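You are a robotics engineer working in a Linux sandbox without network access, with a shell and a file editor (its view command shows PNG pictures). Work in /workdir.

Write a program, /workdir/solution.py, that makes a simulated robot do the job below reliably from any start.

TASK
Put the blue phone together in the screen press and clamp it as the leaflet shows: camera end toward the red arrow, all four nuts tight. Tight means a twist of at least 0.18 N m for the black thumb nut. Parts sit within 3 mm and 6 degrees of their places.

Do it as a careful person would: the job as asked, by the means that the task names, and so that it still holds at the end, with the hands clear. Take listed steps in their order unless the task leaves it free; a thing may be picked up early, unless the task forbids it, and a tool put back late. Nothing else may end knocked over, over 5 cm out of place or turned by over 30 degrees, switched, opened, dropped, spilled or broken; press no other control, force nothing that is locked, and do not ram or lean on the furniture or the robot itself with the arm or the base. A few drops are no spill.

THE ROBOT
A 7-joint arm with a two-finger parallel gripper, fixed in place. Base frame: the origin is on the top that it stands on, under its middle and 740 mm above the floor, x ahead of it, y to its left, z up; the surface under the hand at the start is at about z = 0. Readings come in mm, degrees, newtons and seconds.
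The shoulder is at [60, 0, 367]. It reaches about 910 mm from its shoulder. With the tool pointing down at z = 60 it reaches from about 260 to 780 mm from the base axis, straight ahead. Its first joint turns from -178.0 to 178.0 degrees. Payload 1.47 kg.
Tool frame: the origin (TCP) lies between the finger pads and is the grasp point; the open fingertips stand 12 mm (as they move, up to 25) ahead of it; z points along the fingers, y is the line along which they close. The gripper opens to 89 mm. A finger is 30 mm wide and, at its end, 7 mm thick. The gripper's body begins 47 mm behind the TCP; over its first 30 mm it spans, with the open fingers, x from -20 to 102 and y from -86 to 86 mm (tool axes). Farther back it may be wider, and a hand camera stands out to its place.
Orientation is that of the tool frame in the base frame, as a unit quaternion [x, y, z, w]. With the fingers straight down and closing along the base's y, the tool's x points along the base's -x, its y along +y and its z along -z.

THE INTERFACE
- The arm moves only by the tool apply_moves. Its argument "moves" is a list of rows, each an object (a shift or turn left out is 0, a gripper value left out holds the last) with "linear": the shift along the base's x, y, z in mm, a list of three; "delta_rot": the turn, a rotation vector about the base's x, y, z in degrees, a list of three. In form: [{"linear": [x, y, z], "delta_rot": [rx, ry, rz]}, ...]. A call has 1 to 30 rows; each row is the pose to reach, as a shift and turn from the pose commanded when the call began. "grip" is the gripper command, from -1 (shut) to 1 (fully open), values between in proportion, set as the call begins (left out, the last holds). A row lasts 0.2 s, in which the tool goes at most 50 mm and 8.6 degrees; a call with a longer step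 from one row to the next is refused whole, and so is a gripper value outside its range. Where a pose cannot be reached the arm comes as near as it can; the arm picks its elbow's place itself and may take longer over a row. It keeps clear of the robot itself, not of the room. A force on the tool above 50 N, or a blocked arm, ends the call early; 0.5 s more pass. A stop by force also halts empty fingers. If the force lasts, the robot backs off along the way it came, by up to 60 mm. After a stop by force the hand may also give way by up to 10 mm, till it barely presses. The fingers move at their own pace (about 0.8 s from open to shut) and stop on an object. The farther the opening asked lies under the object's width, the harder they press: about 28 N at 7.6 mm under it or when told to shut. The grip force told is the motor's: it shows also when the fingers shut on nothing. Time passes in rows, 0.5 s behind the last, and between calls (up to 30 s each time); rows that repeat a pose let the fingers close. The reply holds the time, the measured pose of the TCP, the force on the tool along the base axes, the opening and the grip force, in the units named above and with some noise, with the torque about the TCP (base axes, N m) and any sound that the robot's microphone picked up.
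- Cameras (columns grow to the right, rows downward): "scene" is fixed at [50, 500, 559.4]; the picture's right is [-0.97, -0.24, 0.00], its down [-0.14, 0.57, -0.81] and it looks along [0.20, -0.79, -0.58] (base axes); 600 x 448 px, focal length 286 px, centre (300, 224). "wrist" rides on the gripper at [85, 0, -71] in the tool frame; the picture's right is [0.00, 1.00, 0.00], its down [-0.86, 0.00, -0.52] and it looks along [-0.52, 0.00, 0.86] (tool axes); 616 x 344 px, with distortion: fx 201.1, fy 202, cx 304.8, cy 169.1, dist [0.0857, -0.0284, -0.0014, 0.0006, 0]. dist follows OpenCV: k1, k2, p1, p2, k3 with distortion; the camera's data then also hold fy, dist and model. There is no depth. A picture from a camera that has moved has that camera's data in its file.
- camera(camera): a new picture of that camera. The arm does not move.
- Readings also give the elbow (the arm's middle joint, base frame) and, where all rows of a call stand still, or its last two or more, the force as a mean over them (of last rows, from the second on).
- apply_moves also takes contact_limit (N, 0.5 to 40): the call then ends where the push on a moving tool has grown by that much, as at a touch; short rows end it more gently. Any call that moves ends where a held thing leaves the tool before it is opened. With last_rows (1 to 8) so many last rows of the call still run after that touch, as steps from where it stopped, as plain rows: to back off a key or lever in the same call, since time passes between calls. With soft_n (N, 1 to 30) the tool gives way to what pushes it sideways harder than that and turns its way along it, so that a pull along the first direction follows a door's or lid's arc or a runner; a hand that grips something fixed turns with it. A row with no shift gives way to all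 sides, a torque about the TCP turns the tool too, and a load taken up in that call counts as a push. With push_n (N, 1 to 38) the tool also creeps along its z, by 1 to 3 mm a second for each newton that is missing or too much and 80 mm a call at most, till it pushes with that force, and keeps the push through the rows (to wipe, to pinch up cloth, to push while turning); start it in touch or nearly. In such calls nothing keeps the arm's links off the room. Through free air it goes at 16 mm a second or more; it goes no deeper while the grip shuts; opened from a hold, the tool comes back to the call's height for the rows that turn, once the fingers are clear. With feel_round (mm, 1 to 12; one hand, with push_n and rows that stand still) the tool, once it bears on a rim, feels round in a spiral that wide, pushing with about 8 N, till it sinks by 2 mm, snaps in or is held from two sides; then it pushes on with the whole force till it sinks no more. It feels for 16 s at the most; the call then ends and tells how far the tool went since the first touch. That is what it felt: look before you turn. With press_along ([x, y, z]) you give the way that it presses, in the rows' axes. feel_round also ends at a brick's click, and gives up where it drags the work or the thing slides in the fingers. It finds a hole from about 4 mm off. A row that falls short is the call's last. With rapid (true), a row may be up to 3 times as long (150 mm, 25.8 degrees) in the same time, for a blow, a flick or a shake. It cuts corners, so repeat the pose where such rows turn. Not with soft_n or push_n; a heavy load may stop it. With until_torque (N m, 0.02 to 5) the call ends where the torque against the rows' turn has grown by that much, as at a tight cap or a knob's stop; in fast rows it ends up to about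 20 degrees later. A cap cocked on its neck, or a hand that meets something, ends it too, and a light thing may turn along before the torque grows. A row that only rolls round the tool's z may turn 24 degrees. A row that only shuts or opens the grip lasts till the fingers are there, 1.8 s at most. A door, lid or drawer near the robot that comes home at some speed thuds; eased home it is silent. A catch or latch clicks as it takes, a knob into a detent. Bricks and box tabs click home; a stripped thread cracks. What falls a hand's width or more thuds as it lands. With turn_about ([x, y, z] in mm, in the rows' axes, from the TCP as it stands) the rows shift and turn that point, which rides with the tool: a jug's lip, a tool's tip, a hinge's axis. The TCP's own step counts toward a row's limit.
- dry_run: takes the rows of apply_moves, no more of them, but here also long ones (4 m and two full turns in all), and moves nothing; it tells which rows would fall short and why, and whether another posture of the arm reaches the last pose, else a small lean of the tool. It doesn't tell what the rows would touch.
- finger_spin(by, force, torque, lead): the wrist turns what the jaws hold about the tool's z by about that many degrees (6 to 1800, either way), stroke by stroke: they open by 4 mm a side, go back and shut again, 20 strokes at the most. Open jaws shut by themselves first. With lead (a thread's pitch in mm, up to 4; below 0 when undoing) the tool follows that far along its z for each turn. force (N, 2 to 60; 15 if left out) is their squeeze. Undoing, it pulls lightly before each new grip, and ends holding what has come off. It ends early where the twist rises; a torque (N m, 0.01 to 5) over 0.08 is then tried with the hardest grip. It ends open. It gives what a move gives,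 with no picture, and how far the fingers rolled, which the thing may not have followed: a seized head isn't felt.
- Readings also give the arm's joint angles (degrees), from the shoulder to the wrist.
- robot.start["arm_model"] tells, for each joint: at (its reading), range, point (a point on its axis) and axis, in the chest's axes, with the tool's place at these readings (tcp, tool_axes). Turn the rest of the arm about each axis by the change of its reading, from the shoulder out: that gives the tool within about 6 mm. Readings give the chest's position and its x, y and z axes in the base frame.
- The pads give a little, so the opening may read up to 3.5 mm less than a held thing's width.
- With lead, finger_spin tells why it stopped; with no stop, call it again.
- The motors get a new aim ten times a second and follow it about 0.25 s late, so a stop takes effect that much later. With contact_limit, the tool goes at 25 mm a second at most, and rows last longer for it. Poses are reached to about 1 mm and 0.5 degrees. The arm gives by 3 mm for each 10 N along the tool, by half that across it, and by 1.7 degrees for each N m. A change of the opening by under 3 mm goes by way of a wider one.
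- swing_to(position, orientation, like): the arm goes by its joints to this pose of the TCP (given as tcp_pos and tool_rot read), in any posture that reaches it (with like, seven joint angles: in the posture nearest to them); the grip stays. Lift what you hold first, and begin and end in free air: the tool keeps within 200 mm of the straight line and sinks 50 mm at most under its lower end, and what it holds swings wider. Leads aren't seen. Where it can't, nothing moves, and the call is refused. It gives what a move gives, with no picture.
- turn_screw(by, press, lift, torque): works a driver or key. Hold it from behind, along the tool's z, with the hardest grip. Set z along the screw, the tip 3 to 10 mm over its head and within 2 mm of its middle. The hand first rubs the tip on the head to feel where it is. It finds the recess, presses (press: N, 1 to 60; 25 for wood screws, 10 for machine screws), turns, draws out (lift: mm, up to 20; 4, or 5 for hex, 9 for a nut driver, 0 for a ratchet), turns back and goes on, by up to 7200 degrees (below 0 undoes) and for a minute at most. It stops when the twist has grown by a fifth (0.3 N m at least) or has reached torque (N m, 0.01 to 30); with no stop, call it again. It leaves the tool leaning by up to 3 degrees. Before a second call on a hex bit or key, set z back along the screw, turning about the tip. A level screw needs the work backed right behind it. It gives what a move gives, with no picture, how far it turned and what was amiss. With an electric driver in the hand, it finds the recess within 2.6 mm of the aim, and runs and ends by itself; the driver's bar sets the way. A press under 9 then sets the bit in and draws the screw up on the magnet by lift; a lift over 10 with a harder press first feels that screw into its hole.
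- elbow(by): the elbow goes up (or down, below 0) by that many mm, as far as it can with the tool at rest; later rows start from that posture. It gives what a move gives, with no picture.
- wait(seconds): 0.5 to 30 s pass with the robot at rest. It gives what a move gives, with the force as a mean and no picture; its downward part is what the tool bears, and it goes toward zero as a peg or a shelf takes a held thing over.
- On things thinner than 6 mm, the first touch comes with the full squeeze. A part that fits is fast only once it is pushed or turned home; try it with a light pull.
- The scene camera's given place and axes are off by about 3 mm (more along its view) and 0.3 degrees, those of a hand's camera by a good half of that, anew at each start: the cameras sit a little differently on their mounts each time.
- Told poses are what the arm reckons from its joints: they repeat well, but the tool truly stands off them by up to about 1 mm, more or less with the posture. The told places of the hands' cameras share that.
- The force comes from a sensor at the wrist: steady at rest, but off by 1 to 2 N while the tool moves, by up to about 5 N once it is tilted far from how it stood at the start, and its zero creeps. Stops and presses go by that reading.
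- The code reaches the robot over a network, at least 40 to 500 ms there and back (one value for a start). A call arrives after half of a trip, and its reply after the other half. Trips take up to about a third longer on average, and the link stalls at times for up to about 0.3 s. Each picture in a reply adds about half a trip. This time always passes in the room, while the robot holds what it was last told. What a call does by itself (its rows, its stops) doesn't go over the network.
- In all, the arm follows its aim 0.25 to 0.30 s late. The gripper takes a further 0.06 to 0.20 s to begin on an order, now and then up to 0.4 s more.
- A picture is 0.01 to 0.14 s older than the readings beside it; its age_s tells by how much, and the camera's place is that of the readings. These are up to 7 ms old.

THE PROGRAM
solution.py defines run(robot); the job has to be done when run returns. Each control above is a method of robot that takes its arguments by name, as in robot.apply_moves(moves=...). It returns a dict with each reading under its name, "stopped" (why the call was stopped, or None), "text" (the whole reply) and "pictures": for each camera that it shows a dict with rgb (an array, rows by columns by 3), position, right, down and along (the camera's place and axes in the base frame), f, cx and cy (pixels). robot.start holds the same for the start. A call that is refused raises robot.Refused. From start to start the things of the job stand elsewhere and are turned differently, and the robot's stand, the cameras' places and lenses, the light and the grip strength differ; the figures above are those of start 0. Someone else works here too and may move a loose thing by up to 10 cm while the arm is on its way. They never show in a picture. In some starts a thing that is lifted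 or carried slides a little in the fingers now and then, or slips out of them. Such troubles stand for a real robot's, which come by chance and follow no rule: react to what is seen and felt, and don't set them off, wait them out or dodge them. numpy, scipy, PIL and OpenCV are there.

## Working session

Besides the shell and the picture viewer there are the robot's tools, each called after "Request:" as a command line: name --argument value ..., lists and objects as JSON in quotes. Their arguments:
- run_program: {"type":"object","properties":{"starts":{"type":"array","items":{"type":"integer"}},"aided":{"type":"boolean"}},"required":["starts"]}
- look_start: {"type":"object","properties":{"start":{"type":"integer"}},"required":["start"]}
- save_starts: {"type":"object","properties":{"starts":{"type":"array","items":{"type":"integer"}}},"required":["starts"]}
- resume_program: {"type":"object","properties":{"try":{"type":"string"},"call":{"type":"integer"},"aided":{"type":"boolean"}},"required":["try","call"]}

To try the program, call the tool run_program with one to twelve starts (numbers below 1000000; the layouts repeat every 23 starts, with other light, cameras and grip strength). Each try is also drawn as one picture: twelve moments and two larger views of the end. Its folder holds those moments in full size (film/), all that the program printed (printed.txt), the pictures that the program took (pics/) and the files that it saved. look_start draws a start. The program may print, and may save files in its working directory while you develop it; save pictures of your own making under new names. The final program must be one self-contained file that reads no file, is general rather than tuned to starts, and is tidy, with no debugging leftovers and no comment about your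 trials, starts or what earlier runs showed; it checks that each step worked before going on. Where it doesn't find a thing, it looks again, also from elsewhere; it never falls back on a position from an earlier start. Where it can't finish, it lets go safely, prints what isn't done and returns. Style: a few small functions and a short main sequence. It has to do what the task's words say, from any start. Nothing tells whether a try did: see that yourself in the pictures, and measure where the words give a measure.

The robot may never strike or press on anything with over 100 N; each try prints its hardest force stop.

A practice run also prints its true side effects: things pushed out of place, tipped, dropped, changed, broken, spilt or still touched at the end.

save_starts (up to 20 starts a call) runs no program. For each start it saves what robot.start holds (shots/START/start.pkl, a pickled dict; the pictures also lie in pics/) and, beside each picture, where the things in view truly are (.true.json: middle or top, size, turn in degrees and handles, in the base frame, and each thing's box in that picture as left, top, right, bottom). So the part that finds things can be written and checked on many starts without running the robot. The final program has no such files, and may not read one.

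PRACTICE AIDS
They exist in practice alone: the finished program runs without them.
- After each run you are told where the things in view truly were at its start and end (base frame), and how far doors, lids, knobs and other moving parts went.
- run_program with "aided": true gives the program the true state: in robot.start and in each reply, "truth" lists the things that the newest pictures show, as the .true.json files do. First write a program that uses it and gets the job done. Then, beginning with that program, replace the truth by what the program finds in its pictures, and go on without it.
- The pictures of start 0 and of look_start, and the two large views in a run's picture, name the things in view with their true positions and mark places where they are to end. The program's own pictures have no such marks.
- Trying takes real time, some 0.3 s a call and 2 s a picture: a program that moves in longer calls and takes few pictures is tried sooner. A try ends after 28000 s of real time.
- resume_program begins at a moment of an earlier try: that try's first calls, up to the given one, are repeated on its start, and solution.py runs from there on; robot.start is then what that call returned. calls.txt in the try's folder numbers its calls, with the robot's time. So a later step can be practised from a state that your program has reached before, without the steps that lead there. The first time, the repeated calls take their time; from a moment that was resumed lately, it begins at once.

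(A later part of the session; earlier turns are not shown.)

Request:
run_program --starts '[3,4,6,8,9,10,12,13,14,15,16,17]' --aided true

```text
start 3: the program ran to its end; ended at 1078 s after 579 calls; force stops 0; side effects: none; picture: runs/023_start3/film.png
truly, at the start (base frame, mm): cream corner block middle [160.0, 465.0, 11.0], turned -14.0 degrees; cream corner block middle [379.0, 465.0, 11.0], turned 105.0 degrees; cream corner block middle [524.0, 401.0, 11.0], turned -3.0 degrees; cream corner block middle [375.0, 392.0, 11.0], turned 73.0 degrees; red press pad middle [242.0, 308.0, 4.0], turned -14.0 degrees; red press pad middle [263.0, 399.0, 4.0], turned 2.0 degrees; blue phone body middle [285.0, -185.0, 4.0], turned 178.0 degrees; small main board middle [372.0, -97.0, 12.0], turned -85.0 degrees; slim black battery middle [392.0, 6.0, 10.0], turned -97.0 degrees; white touch screen middle [231.0, -102.0, 10.0], turned 3.0 degrees; clear press plate middle [389.0, 178.0, 16.0], turned -98.0 degrees; yellow buffer middle [73.0, 448.0, 5.0], turned 87.0 degrees; yellow buffer middle [353.0, 325.0, 5.0], turned -3.0 degrees; yellow buffer middle [439.0, 405.0, 5.0], turned -12.0 degrees; yellow buffer middle [120.0, 252.0, 5.0], turned -170.0 degrees; black thumb nut middle [434.0, -66.0, 7.0], turned 144.0 degrees
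truly, at the end (base frame, mm): cream corner block middle [268.0, 86.0, 23.0], turned -90.0 degrees; cream corner block middle [213.0, 204.0, 23.0], turned 90.0 degrees; cream corner block middle [268.0, 204.0, 23.0], turned 0.0 degrees; cream corner block middle [213.0, 86.0, 23.0], turned 180.0 degrees; red press pad middle [241.0, 145.0, 16.0], turned -90.0 degrees; red press pad middle [263.0, 399.0, 4.0], turned 2.0 degrees; blue phone body middle [285.0, -185.0, 4.0], turned 178.0 degrees; small main board middle [372.0, -97.0, 12.0], turned -85.0 degrees; slim black battery middle [392.0, 6.0, 10.0], turned -97.0 degrees; white touch screen middle [231.0, -102.0, 10.0], turned 3.0 degrees; clear press plate middle [389.0, 178.0, 16.0], turned -98.0 degrees; yellow buffer middle [73.0, 448.0, 5.0], turned 87.0 degrees; yellow buffer middle [353.0, 325.0, 5.0], turned -3.0 degrees; yellow buffer middle [439.0, 405.0, 5.0], turned -12.0 degrees; yellow buffer middle [120.0, 252.0, 5.0], turned -170.0 degrees; black thumb nut middle [434.0, -66.0, 7.0], turned 144.0 degrees
  ~~~~~~~~~~~~~~^^^^^^^^^^^^^^^^^^^^^^^^^^^^^^^^^^^^^^^^^^^^^^^^^^^^^^^^^^^^^^^^^^^^^^^^^^^^^^^
  File "solution.py", line 824, in can_follow
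    return self.robot.dry_run(moves=self.rows(poses))["text"].startswith("every row is in reach")
           ~~~~~~~~~~~~~~~~~~^^^^^^^^^^^^^^^^^^^^^^^^
  File "solution.py", line 1749, in f
    if _S['n']-_S.get('fill',_S['n'])>330: raise RuntimeError('dev cap')
                                           ^^^^^^^^^^^^^^^^^^^^^^^^^^^^^
RuntimeError: dev cap

calls 579 pics 113 cpu 323 wall 2995

start 4: the simulator could not run this start; take another

start 6: the program ran to its end; ended at 2148 s after 767 calls; force stops 0; side effects: none; picture: runs/023_start6/film.png
truly, at the start (base frame, mm): cream corner block middle [447.0, 230.0, 11.0], turned -23.0 degrees; cream corner block middle [346.0, 70.0, 11.0], turned -168.0 degrees; cream corner block middle [388.0, 149.0, 11.0], turned -43.0 degrees; cream corner block middle [440.0, 67.0, 11.0], turned -102.0 degrees; red press pad middle [379.0, -47.0, 4.0], turned 49.0 degrees; red press pad middle [286.0, -12.0, 4.0], turned 39.0 degrees; blue phone body middle [523.0, -345.0, 4.0], turned 45.0 degrees; small main board middle [711.0, -155.0, 10.0], turned -54.0 degrees; slim black battery middle [653.0, -238.0, 2.0], turned -45.0 degrees; white touch screen middle [668.0, -337.0, 10.0], turned 48.0 degrees; clear press plate middle [588.0, -52.0, 16.0], turned -38.0 degrees; yellow buffer middle [495.0, 45.0, 5.0], turned -31.0 degrees; yellow buffer middle [462.0, 131.0, 5.0], turned -112.0 degrees; yellow buffer middle [237.0, -115.0, 5.0], turned 83.0 degrees; yellow buffer middle [463.0, 21.0, 5.0], turned 12.0 degrees; black thumb nut middle [785.0, -167.0, 7.0], turned 63.0 degrees
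truly, at the end (base frame, mm): cream corner block middle [514.0, -213.0, 23.0], turned -135.0 degrees; cream corner block middle [430.0, -129.0, 23.0], turned 135.0 degrees; cream corner block middle [553.0, -175.0, 23.0], turned -45.0 degrees; cream corner block middle [469.0, -91.0, 23.0], turned 45.0 degrees; red press pad middle [492.0, -153.0, 34.0], turned -45.0 degrees; red press pad middle [491.0, -152.0, 16.0], turned -45.0 degrees; blue phone body middle [491.0, -151.0, 24.0], turned -45.0 degrees; clear press plate middle [492.0, -153.0, 54.0], turned -45.0 degrees; black thumb nut middle [402.0, -120.0, 62.0], turned 55.0 degrees; black thumb nut middle [459.0, -63.0, 62.0], turned -129.0 degrees; black thumb nut middle [581.0, -185.0, 62.0], turned -20.0 degrees; black thumb nut middle [524.0, -241.0, 62.0], turned 146.0 degrees; black dust cap middle [268.0, 128.0, 14.0], turned -45.0 degrees; press leaflet middle [734.0, 91.0, 133.0], turned -45.0 degrees; black dust cap middle [237.0, 159.0, 14.0], turned -45.0 degrees; white cell spacer middle [166.0, 117.0, 6.0], turned -43.0 degrees
The phone is assembled and clamped.
calls 767 pics 140 cpu 368 wall 3875

start 8: the simulator could not run this start; take another

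start 9: the program ran to its end; ended at 3116 s after 1178 calls; force stops 0; side effects: none; picture: runs/023_start9/film.png
truly, at the start (base frame, mm): cream corner block middle [506.0, -136.0, 11.0], turned -22.0 degrees; cream corner block middle [-19.0, -183.0, 11.0], turned 65.0 degrees; cream corner block middle [410.0, -82.0, 11.0], turned 163.0 degrees; cream corner block middle [338.0, -139.0, 11.0], turned -85.0 degrees; red press pad middle [104.0, -242.0, 4.0], turned 2.0 degrees; red press pad middle [219.0, -160.0, 4.0], turned -178.0 degrees; blue phone body middle [128.0, -547.0, 4.0], turned 169.0 degrees; small main board middle [316.0, -661.0, 12.0], turned -85.0 degrees; slim black battery middle [264.0, -575.0, 2.0], turned -104.0 degrees; white touch screen middle [200.0, -657.0, 10.0], turned -1.0 degrees; clear press plate middle [350.0, -391.0, 16.0], turned -80.0 degrees; yellow buffer middle [98.0, -169.0, 5.0], turned -102.0 degrees; yellow buffer middle [234.0, -93.0, 5.0], turned 71.0 degrees; yellow buffer middle [325.0, -259.0, 5.0], turned -122.0 degrees; yellow buffer middle [386.0, -149.0, 5.0], turned 50.0 degrees; black thumb nut middle [384.0, -561.0, 7.0], turned -2.0 degrees
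truly, at the end (base frame, mm): cream corner block middle [163.0, -464.0, 23.0], turned -179.0 degrees; cream corner block middle [218.0, -346.0, 23.0], turned 0.0 degrees; cream corner block middle [163.0, -346.0, 23.0], turned 90.0 degrees; cream corner block middle [218.0, -464.0, 23.0], turned -90.0 degrees; red press pad middle [191.0, -404.0, 34.0], turned -90.0 degrees; red press pad middle [191.0, -405.0, 16.0], turned -90.0 degrees; clear press plate middle [190.0, -404.0, 54.0], turned -90.0 degrees; black thumb nut middle [230.0, -491.0, 62.0], turned -61.0 degrees; black thumb nut middle [230.0, -319.0, 62.0], turned 178.0 degrees; black thumb nut middle [150.0, -319.0, 62.0], turned -148.0 degrees; black thumb nut middle [150.0, -491.0, 62.0], turned -131.0 degrees; black dust cap middle [230.0, -49.0, 14.0], turned -90.0 degrees; press leaflet middle [536.0, -406.0, 133.0], turned -90.0 degrees; black dust cap middle [230.0, -5.0, 14.0], turned -90.0 degrees; white cell spacer middle [150.0, 15.0, 6.0], turned -88.0 degrees; blue button cap middle [230.0, 37.0, 14.0], turned -90.0 degrees
[279] the corner block slipped out of the fingers
[331] no way to take the buffer
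[378] the corner block may have toppled
[488] something is in the way of the hand
[555] the phone body has moved
[559] the phone body is not where it seemed to be
[574] the phone body slipped out of the fingers
[599] the phone body has slid in the fingers
[602] the phone body slipped out of the fingers
The phone is assembled and clamped.
calls 1178 pics 186 cpu 452 wall 4678

start 10: the simulator could not run this start; take another

start 12: the simulator could not run this start; take another

start 13: the program ran to its end; ended at 2480 s after 831 calls; force stops 3, the hardest at 50 N; side effects: none; picture: runs/023_start13/film.png
truly, at the start (base frame, mm): cream corner block middle [345.0, 7.0, 11.0], turned 35.0 degrees; cream corner block middle [308.0, 63.0, 11.0], turned 88.0 degrees; cream corner block middle [428.0, 126.0, 11.0], turned 127.0 degrees; cream corner block middle [428.0, 47.0, 11.0], turned -165.0 degrees; red press pad middle [295.0, -232.0, 4.0], turned 111.0 degrees; red press pad middle [207.0, -2.0, 4.0], turned -140.0 degrees; blue phone body middle [461.0, -315.0, 4.0], turned -143.0 degrees; small main board middle [721.0, -243.0, 7.0], turned -55.0 degrees; slim black battery middle [628.0, -163.0, 11.0], turned -38.0 degrees; white touch screen middle [574.0, -384.0, 9.0], turned 44.0 degrees; clear press plate middle [527.0, -53.0, 16.0], turned -45.0 degrees; yellow buffer middle [428.0, 188.0, 5.0], turned 111.0 degrees; yellow buffer middle [429.0, -256.0, 5.0], turned 3.0 degrees; yellow buffer middle [326.0, -72.0, 5.0], turned -79.0 degrees; yellow buffer middle [294.0, 137.0, 5.0], turned -175.0 degrees; black thumb nut middle [661.0, -103.0, 7.0], turned -45.0 degrees
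truly, at the end (base frame, mm): cream corner block middle [443.0, -214.0, 23.0], turned -135.0 degrees; cream corner block middle [398.0, -90.0, 23.0], turned 45.0 degrees; cream corner block middle [482.0, -174.0, 23.0], turned -45.0 degrees; cream corner block middle [360.0, -130.0, 23.0], turned 135.0 degrees; red press pad middle [421.0, -152.0, 34.0], turned 135.0 degrees; blue phone body middle [420.0, -153.0, 24.0], turned -45.0 degrees; clear press plate middle [421.0, -152.0, 54.0], turned -45.0 degrees; black thumb nut middle [510.0, -185.0, 62.0], turned -83.0 degrees; black thumb nut middle [332.0, -120.0, 62.0], turned 37.0 degrees; black thumb nut middle [453.0, -241.0, 62.0], turned -175.0 degrees; black thumb nut middle [388.0, -63.0, 62.0], turned 133.0 degrees; press leaflet middle [664.0, 80.0, 133.0], turned -44.0 degrees; white cell spacer middle [95.0, 117.0, 6.0], turned -43.0 degrees
[216] the corner block does not get to its place as it is held
[429] the main board may have toppled
The phone is assembled and clamped.
calls 831 pics 159 cpu 423 wall 4161

start 14: the program ran to its end; ended at 1279 s after 590 calls; force stops 0; side effects: none; picture: runs/023_start14/film.png
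truly, at the start (base frame, mm): cream corner block middle [371.0, 209.0, 11.0], turned -29.0 degrees; cream corner block middle [256.0, -121.0, 11.0], turned -69.0 degrees; cream corner block middle [419.0, 146.0, 11.0], turned 162.0 degrees; cream corner block middle [417.0, 282.0, 11.0], turned -165.0 degrees; red press pad middle [323.0, 42.0, 4.0], turned 49.0 degrees; red press pad middle [219.0, 104.0, 4.0], turned -134.0 degrees; blue phone body middle [488.0, -233.0, 4.0], turned -153.0 degrees; small main board middle [684.0, -161.0, 12.0], turned -45.0 degrees; slim black battery middle [620.0, -103.0, 11.0], turned -38.0 degrees; white touch screen middle [617.0, -242.0, 10.0], turned 41.0 degrees; clear press plate middle [509.0, 19.0, 16.0], turned -42.0 degrees; yellow buffer middle [300.0, 214.0, 5.0], turned -54.0 degrees; yellow buffer middle [301.0, 151.0, 5.0], turned -91.0 degrees; yellow buffer middle [391.0, 101.0, 5.0], turned 158.0 degrees; yellow buffer middle [450.0, 359.0, 5.0], turned 91.0 degrees; black thumb nut middle [555.0, -125.0, 7.0], turned -144.0 degrees
truly, at the end (base frame, mm): cream corner block middle [359.0, -59.0, 23.0], turned 135.0 degrees; cream corner block middle [443.0, -142.0, 23.0], turned -135.0 degrees; cream corner block middle [419.0, 146.0, 11.0], turned 162.0 degrees; cream corner block middle [482.0, -104.0, 23.0], turned -44.0 degrees; red press pad middle [323.0, 42.0, 4.0], turned 49.0 degrees; red press pad middle [219.0, 104.0, 4.0], turned -134.0 degrees; blue phone body middle [488.0, -233.0, 4.0], turned -153.0 degrees; small main board middle [684.0, -161.0, 12.0], turned -45.0 degrees; slim black battery middle [620.0, -103.0, 11.0], turned -38.0 degrees; white touch screen middle [617.0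, -242.0, 10.0], turned 41.0 degrees; clear press plate middle [509.0, 19.0, 16.0], turned -42.0 degrees; black thumb nut middle [555.0, -125.0, 7.0], turned -144.0 degrees; black thumb nut middle [768.0, -137.0, 7.0], turned -24.0 degrees; black thumb nut middle [799.0, -56.0, 7.0], turned -148.0 degrees; black thumb nut middle [737.0, -199.0, 7.0], turned 112.0 degrees
[141] the corner block does not get to its place as it is held
[207] the corner block has moved
[216] the corner block has moved
[289] something is in the way of the hand
  ~~~~~~~~~~~~~~^^^^^^^^^^^^^^^^^^^^^^^^^^^^^^^^^^^^^^^^^^^^^^^^^^^^^^^^^^^^^^^^^^^^^^^^^^^^^^^
  File "solution.py", line 824, in can_follow
    return self.robot.dry_run(moves=self.rows(poses))["text"].startswith("every row is in reach")
           ~~~~~~~~~~~~~~~~~~^^^^^^^^^^^^^^^^^^^^^^^^
  File "solution.py", line 1749, in f
    if _S['n']-_S.get('fill',_S['n'])>330: raise RuntimeError('dev cap')
                                           ^^^^^^^^^^^^^^^^^^^^^^^^^^^^^
RuntimeError: dev cap

calls 590 pics 131 cpu 368 wall 3048

start 15: the program ran to its end; ended at 2253 s after 835 calls; force stops 0; side effects: none; picture: runs/023_start15/film.png
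truly, at the start (base frame, mm): cream corner block middle [218.0, 344.0, 11.0], turned 150.0 degrees; cream corner block middle [242.0, 410.0, 11.0], turned 147.0 degrees; cream corner block middle [272.0, 349.0, 11.0], turned 97.0 degrees; cream corner block middle [175.0, 399.0, 11.0], turned 99.0 degrees; red press pad middle [387.0, 99.0, 4.0], turned 145.0 degrees; red press pad middle [221.0, 219.0, 4.0], turned 110.0 degrees; blue phone body middle [539.0, 132.0, 4.0], turned -159.0 degrees; small main board middle [693.0, 392.0, 10.0], turned -10.0 degrees; slim black battery middle [615.0, 371.0, 11.0], turned -11.0 degrees; white touch screen middle [704.0, 215.0, 10.0], turned 93.0 degrees; clear press plate middle [448.0, 350.0, 16.0], turned -1.0 degrees; yellow buffer middle [138.0, 304.0, 5.0], turned 132.0 degrees; yellow buffer middle [315.0, 393.0, 5.0], turned -4.0 degrees; yellow buffer middle [337.0, 435.0, 5.0], turned 34.0 degrees; yellow buffer middle [121.0, 431.0, 5.0], turned 91.0 degrees; black thumb nut middle [682.0, 309.0, 7.0], turned -8.0 degrees
truly, at the end (base frame, mm): cream corner block middle [396.0, 268.0, 23.0], turned 91.0 degrees; cream corner block middle [514.0, 212.0, 23.0], turned -91.0 degrees; cream corner block middle [396.0, 212.0, 23.0], turned 180.0 degrees; cream corner block middle [514.0, 268.0, 23.0], turned 0.0 degrees; red press pad middle [455.0, 240.0, 16.0], turned 0.0 degrees; red press pad middle [455.0, 240.0, 34.0], turned 180.0 degrees; blue phone body middle [455.0, 240.0, 24.0], turned 0.0 degrees; clear press plate middle [455.0, 240.0, 54.0], turned 0.0 degrees; black thumb nut middle [541.0, 280.0, 62.0], turned 42.0 degrees; black thumb nut middle [369.0, 200.0, 62.0], turned -78.0 degrees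; black thumb nut middle [541.0, 200.0, 62.0], turned -141.0 degrees; black thumb nut middle [369.0, 280.0, 62.0], turned 34.0 degrees; black dust cap middle [99.0, 280.0, 14.0], turned 0.0 degrees; press leaflet middle [455.0, 584.0, 133.0], turned 0.0 degrees; black dust cap middle [55.0, 280.0, 14.0], turned 0.0 degrees; white cell spacer middle [35.0, 200.0, 6.0], turned 2.0 degrees
[172] the corner block does not get to its place as it is held
[267] the corner block does not get to its place as it is held
The phone is assembled and clamped.
calls 835 pics 145 cpu 381 wall 4031

start 16: the program ran to its end; ended at 2295 s after 780 calls; force stops 0; side effects: none; picture: runs/023_start16/film.png
truly, at the start (base frame, mm): cream corner block middle [371.0, -187.0, 11.0], turned 47.0 degrees; cream corner block middle [382.0, 99.0, 11.0], turned -117.0 degrees; cream corner block middle [303.0, 99.0, 11.0], turned -56.0 degrees; cream corner block middle [456.0, 232.0, 11.0], turned 85.0 degrees; red press pad middle [370.0, -18.0, 4.0], turned 45.0 degrees; red press pad middle [248.0, 6.0, 4.0], turned 67.0 degrees; blue phone body middle [637.0, -264.0, 4.0], turned 41.0 degrees; small main board middle [749.0, -216.0, 11.0], turned -41.0 degrees; slim black battery middle [698.0, -151.0, 11.0], turned -11.0 degrees; white touch screen middle [670.0, -330.0, 10.0], turned 45.0 degrees; clear press plate middle [537.0, 0.0, 16.0], turned -46.0 degrees; yellow buffer middle [441.0, 86.0, 5.0], turned 60.0 degrees; yellow buffer middle [568.0, -237.0, 5.0], turned -175.0 degrees; yellow buffer middle [352.0, 136.0, 5.0], turned -40.0 degrees; yellow buffer middle [493.0, 145.0, 5.0], turned -29.0 degrees; black thumb nut middle [478.0,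 -262.0, 7.0], turned -167.0 degrees
truly, at the end (base frame, mm): cream corner block middle [470.0, -91.0, 23.0], turned 45.0 degrees; cream corner block middle [430.0, -130.0, 23.0], turned 135.0 degrees; cream corner block middle [514.0, -213.0, 23.0], turned -135.0 degrees; cream corner block middle [552.0, -175.0, 23.0], turned -45.0 degrees; red press pad middle [491.0, -152.0, 34.0], turned 135.0 degrees; clear press plate middle [491.0, -152.0, 54.0], turned -45.0 degrees; black thumb nut middle [581.0, -185.0, 62.0], turned -56.0 degrees; black thumb nut middle [524.0, -241.0, 62.0], turned -92.0 degrees; black thumb nut middle [402.0, -120.0, 62.0], turned -47.0 degrees; black thumb nut middle [459.0, -63.0, 62.0], turned 148.0 degrees; black dust cap middle [268.0, 128.0, 14.0], turned -45.0 degrees; press leaflet middle [734.0, 91.0, 133.0], turned -45.0 degrees; black dust cap middle [237.0, 159.0, 14.0], turned -45.0 degrees; white cell spacer middle [166.0, 117.0, 6.0], turned -43.0 degrees; blue button cap middle [207.0, 189.0, 14.0], turned -45.0 degrees
The phone is assembled and clamped.
calls 780 pics 142 cpu 356 wall 4094

start 17: the program ran to its end; ended at 2458 s after 982 calls; force stops 0; side effects: none; picture: runs/023_start17/film.png
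truly, at the start (base frame, mm): cream corner block middle [78.0, -392.0, 11.0], turned -48.0 degrees; cream corner block middle [420.0, -145.0, 11.0], turned 116.0 degrees; cream corner block middle [168.0, -99.0, 11.0], turned -107.0 degrees; cream corner block middle [359.0, -256.0, 11.0], turned -138.0 degrees; red press pad middle [172.0, -247.0, 4.0], turned -5.0 degrees; red press pad middle [164.0, -162.0, 4.0], turned -2.0 degrees; blue phone body middle [35.0, -554.0, 4.0], turned 177.0 degrees; small main board middle [321.0, -638.0, 12.0], turned -95.0 degrees; slim black battery middle [271.0, -566.0, 2.0], turned -93.0 degrees; white touch screen middle [122.0, -645.0, 8.0], turned -8.0 degrees; clear press plate middle [322.0, -416.0, 16.0], turned -91.0 degrees; yellow buffer middle [292.0, -281.0, 5.0], turned 154.0 degrees; yellow buffer middle [298.0, -209.0, 5.0], turned -62.0 degrees; yellow buffer middle [303.0, -84.0, 5.0], turned -91.0 degrees; yellow buffer middle [403.0, -502.0, 5.0], turned -103.0 degrees; black thumb nut middle [381.0, -692.0, 7.0], turned -154.0 degrees
truly, at the end (base frame, mm): cream corner block middle [218.0, -464.0, 23.0], turned -90.0 degrees; cream corner block middle [162.0, -464.0, 23.0], turned -180.0 degrees; cream corner block middle [218.0, -346.0, 23.0], turned 0.0 degrees; cream corner block middle [163.0, -346.0, 23.0], turned 91.0 degrees; red press pad middle [191.0, -405.0, 34.0], turned -90.0 degrees; clear press plate middle [190.0, -405.0, 54.0], turned -90.0 degrees; black thumb nut middle [230.0, -319.0, 62.0], turned -22.0 degrees; black thumb nut middle [150.0, -491.0, 62.0], turned 41.0 degrees; black thumb nut middle [230.0, -491.0, 62.0], turned -53.0 degrees; black thumb nut middle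 [150.0, -319.0, 62.0], turned 53.0 degrees; black dust cap middle [230.0, -49.0, 14.0], turned -90.0 degrees; press leaflet middle [537.0, -404.0, 133.0], turned -90.0 degrees; black dust cap middle [230.0, -5.0, 14.0], turned -90.0 degrees; white cell spacer middle [150.0, 15.0, 6.0], turned -88.0 degrees; blue button cap middle [230.0, 37.0, 14.0], turned -90.0 degrees
[244] the corner block is not where it seemed to be
[356] the corner block does not get to its place as it is held
[399] the fingers missed the press pad
The phone is assembled and clamped.
calls 982 pics 150 cpu 382 wall 4365
```

```bash
cd /workdir && ls && wc -l src/*.py && cat src/e_survey.py
```

```text
__pycache__
ba.py
base_probe.py
build.sh
dev.py
e1.py
ed.py
exp_common.py
gr.py
lg.sh
lv.py
mkres.py
mont.py
mv.py
off.py
pics
press.pkl
runs
shots
solution.py
src
src_v19
src_v20
start0
t1.py
t10.py
t11.py
t12.py
t13.py
t14.py
t15.py
t16.py
t17.py
t18.py
t19.py
t2.py
t20.py
t21.py
t3.py
t4.py
t5.py
t6.py
t7.py
t8.py
t9.py
tmp
tr.py
undef.py
x1.py
x_hard.py
x_post.py
x_state.py
x_survey.py
  319 src/a_geom.py
  401 src/b_vision.py
  137 src/c_arm.py
  217 src/d_plan.py
  112 src/e_survey.py
  195 src/f_grasp.py
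  343 src/g_handle.py
   81 src/z_hooks.py
 1805 total


# ---------------------------------------------------------------- looking round

def find_press(arm):
    """Sweeps the camera high over the bench; returns the bench with its press and leaflets."""
    views = [View(arm.robot.start["pictures"]["wrist"], arm.hand, arm.mount, arm.opening)]
    arm.move(nudge(arm.aim, [0, 0, max(0, 330 - arm.aim[2, 3]), 0, 0, 0]), grip=1)
    for radius, azimuths in ((410, (-75, -38, 0, 38, 75)), (370, (90, 55, 20, -20, -55, -90))):
        for azimuth in azimuths:
            goal = from_polar([radius, azimuth, 330, 0, -24, 0])
            arm.follow([*arc(arm.aim, goal, 38), goal])
            arm.lift_elbow()
            views.append(arm.look())
        score, place = max((found for view in views for found in spot_press(view)),
                           key=lambda found: found[0], default=(0, None))
        if score > 0.35:
            press = Thing(PRESS, place, placed=True)
            fit_edges(press, views, [8, 8, 0.01, 0.01, 0.01, 3], windows=(4, 3, 2, 2))
            return Bench(press, list(spot_leaflets(press, views)))
    raise Setback("the press is not to be seen")


def gauge_press(arm, bench):
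    """Looks at the press from all sides, which also shows how the camera sits on the hand."""
    views = []
    for roll, distance, (a, b) in zip(range(-120, 121, 30), cycle((170, 220, 270)), cycle(CORNERS)):
        with suppress(Setback):
            views.append(look_at(arm, bench, carry(bench.press.pose, (65 * a, 45 * b, 12)), distance, roll))
    if len(views) < 4:
        raise Setback("the press cannot be seen from close by")
    search_pose(bench.press, views, np.array([5, 5, 0.01, 0.01, 0.01, 4]))
    arm.mount = calibrate(bench.press, views)


def share_in_picture(thing, view, others):
    points = thing.kind.shape.spots[thing.kind.shape.slabs[0].colour][0]
    return view.shows(carry(thing.pose, points), others).mean()


def same_patch(thing, other):
    """Whether the thing claims a patch of colour that belongs to the other."""
    colour = thing.kind.shape.slabs[0].colour
    points, sign = thing.kind.shape.spots[colour]
    points = other.local(carry(thing.pose, points[sign > 0]))
    stacked = other.placed and points[:, 2].mean() > other.kind.shape.colours.get(colour, 0) + 3
    claimed = max((other.kind.shape.pattern(c, points) > 0).mean() for c in (colour, thing.kind.shape.tint))
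    return claimed > 0.25 and not stacked


def take_stock(bench, view, middle, half, kinds=PARTS):
    """Brings the list of loose parts up to date round a place, from one picture."""
    for kind in kinds:
        known = [thing for thing in bench.loose(kind) if abs(thing.pose[:2, 3] - middle[:2]).max() < half
                 and share_in_picture(thing, view, bench.screens) > 0.93 and not bench.astray(thing)]
        bench.things = [thing for thing in bench.things if thing not in known]
        sightings = list(spot(kind, [view], middle, half, bench.screens))
        sightings += [old for old in known if all(apart(old, new) > 4 for new in sightings)]
        for thing in sightings:
            share = share_in_picture(thing, view, bench.screens)
            if share > 0.6 and not bench.on_press(thing):
                others = [other for other in bench.besides() if other.kind is not kind]
                thing.sureness = measure(thing, [view], others) * share
                bench.admit(thing)


def lookouts(bench):
    """Places that cover the bench round the press, in the order of a sweep."""
    steps = np.arange(-2, 3) * 155
    places = np.array([(x, y, 0) for row, x in enumerate(steps) for y in steps[::(-1) ** row]])
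    return carry(bench.press.pose, places + RANDOM.uniform(-15, 15, places.shape) * (1 - UP))


def survey(arm, bench):
    """Looks over the whole bench and notes the parts and the clutter on it."""
    views = []
    for place in lookouts(bench):
        with suppress(Setback):
            views.append(look_at(arm, bench, place, 280))
            take_stock(bench, views[-1], place, 150)
    bench.map_clutter(views)


def search_near(arm, bench, kind, place, guesses=()):
    """Looks round a place for a part that is not on the list, at a guessed pose or lying anyhow, and notes it."""
    views = look_round(arm, bench, place * (1 - UP), 250)
    for thing in (Thing(kind, guess) for guess in guesses if views):
        if measure(thing, views, bench.besides()) > 0.62:
            return bench.things.append(thing)
    known = [thing for thing in bench.things
             if thing.kind.shape.tint == kind.shape.tint and (thing.kind.shape.small or not thing.placed)]
    specks = spot_specks(kind, views, place, known, bench.fixed) if views else ()
    for speck in islice((speck for speck in specks if bench.read(bench.heights, speck[None]) < max(3, speck[2] - 3)), 2):
        close_views = look_round(arm, bench, speck, 130 + 1.2 * kind.shape.size) or views
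        thing = find_attitude(kind, speck, close_views, bench.besides())
        if tilt_of(thing.pose) < 12:
            thing.tumbled = False
            measure(thing, close_views, bench.besides())
        if thing.sureness > SURE:
            return bench.things.append(thing)
    for view in views:
        take_stock(bench, view, place * (1 - UP), 160, [kind])


def search(arm, bench, kind):
    """Goes over the bench again, from the press outward, until a part of this kind turns up."""
    places = sorted(lookouts(bench)[::2], key=lambda place: norm(bench.press.local(place)))
    for place in places + list(lookouts(bench)[1::2]):
        search_near(arm, bench, kind, place)
        if bench.loose(kind):
            return
    raise Setback(f"no {kind.name} is to be seen")
```

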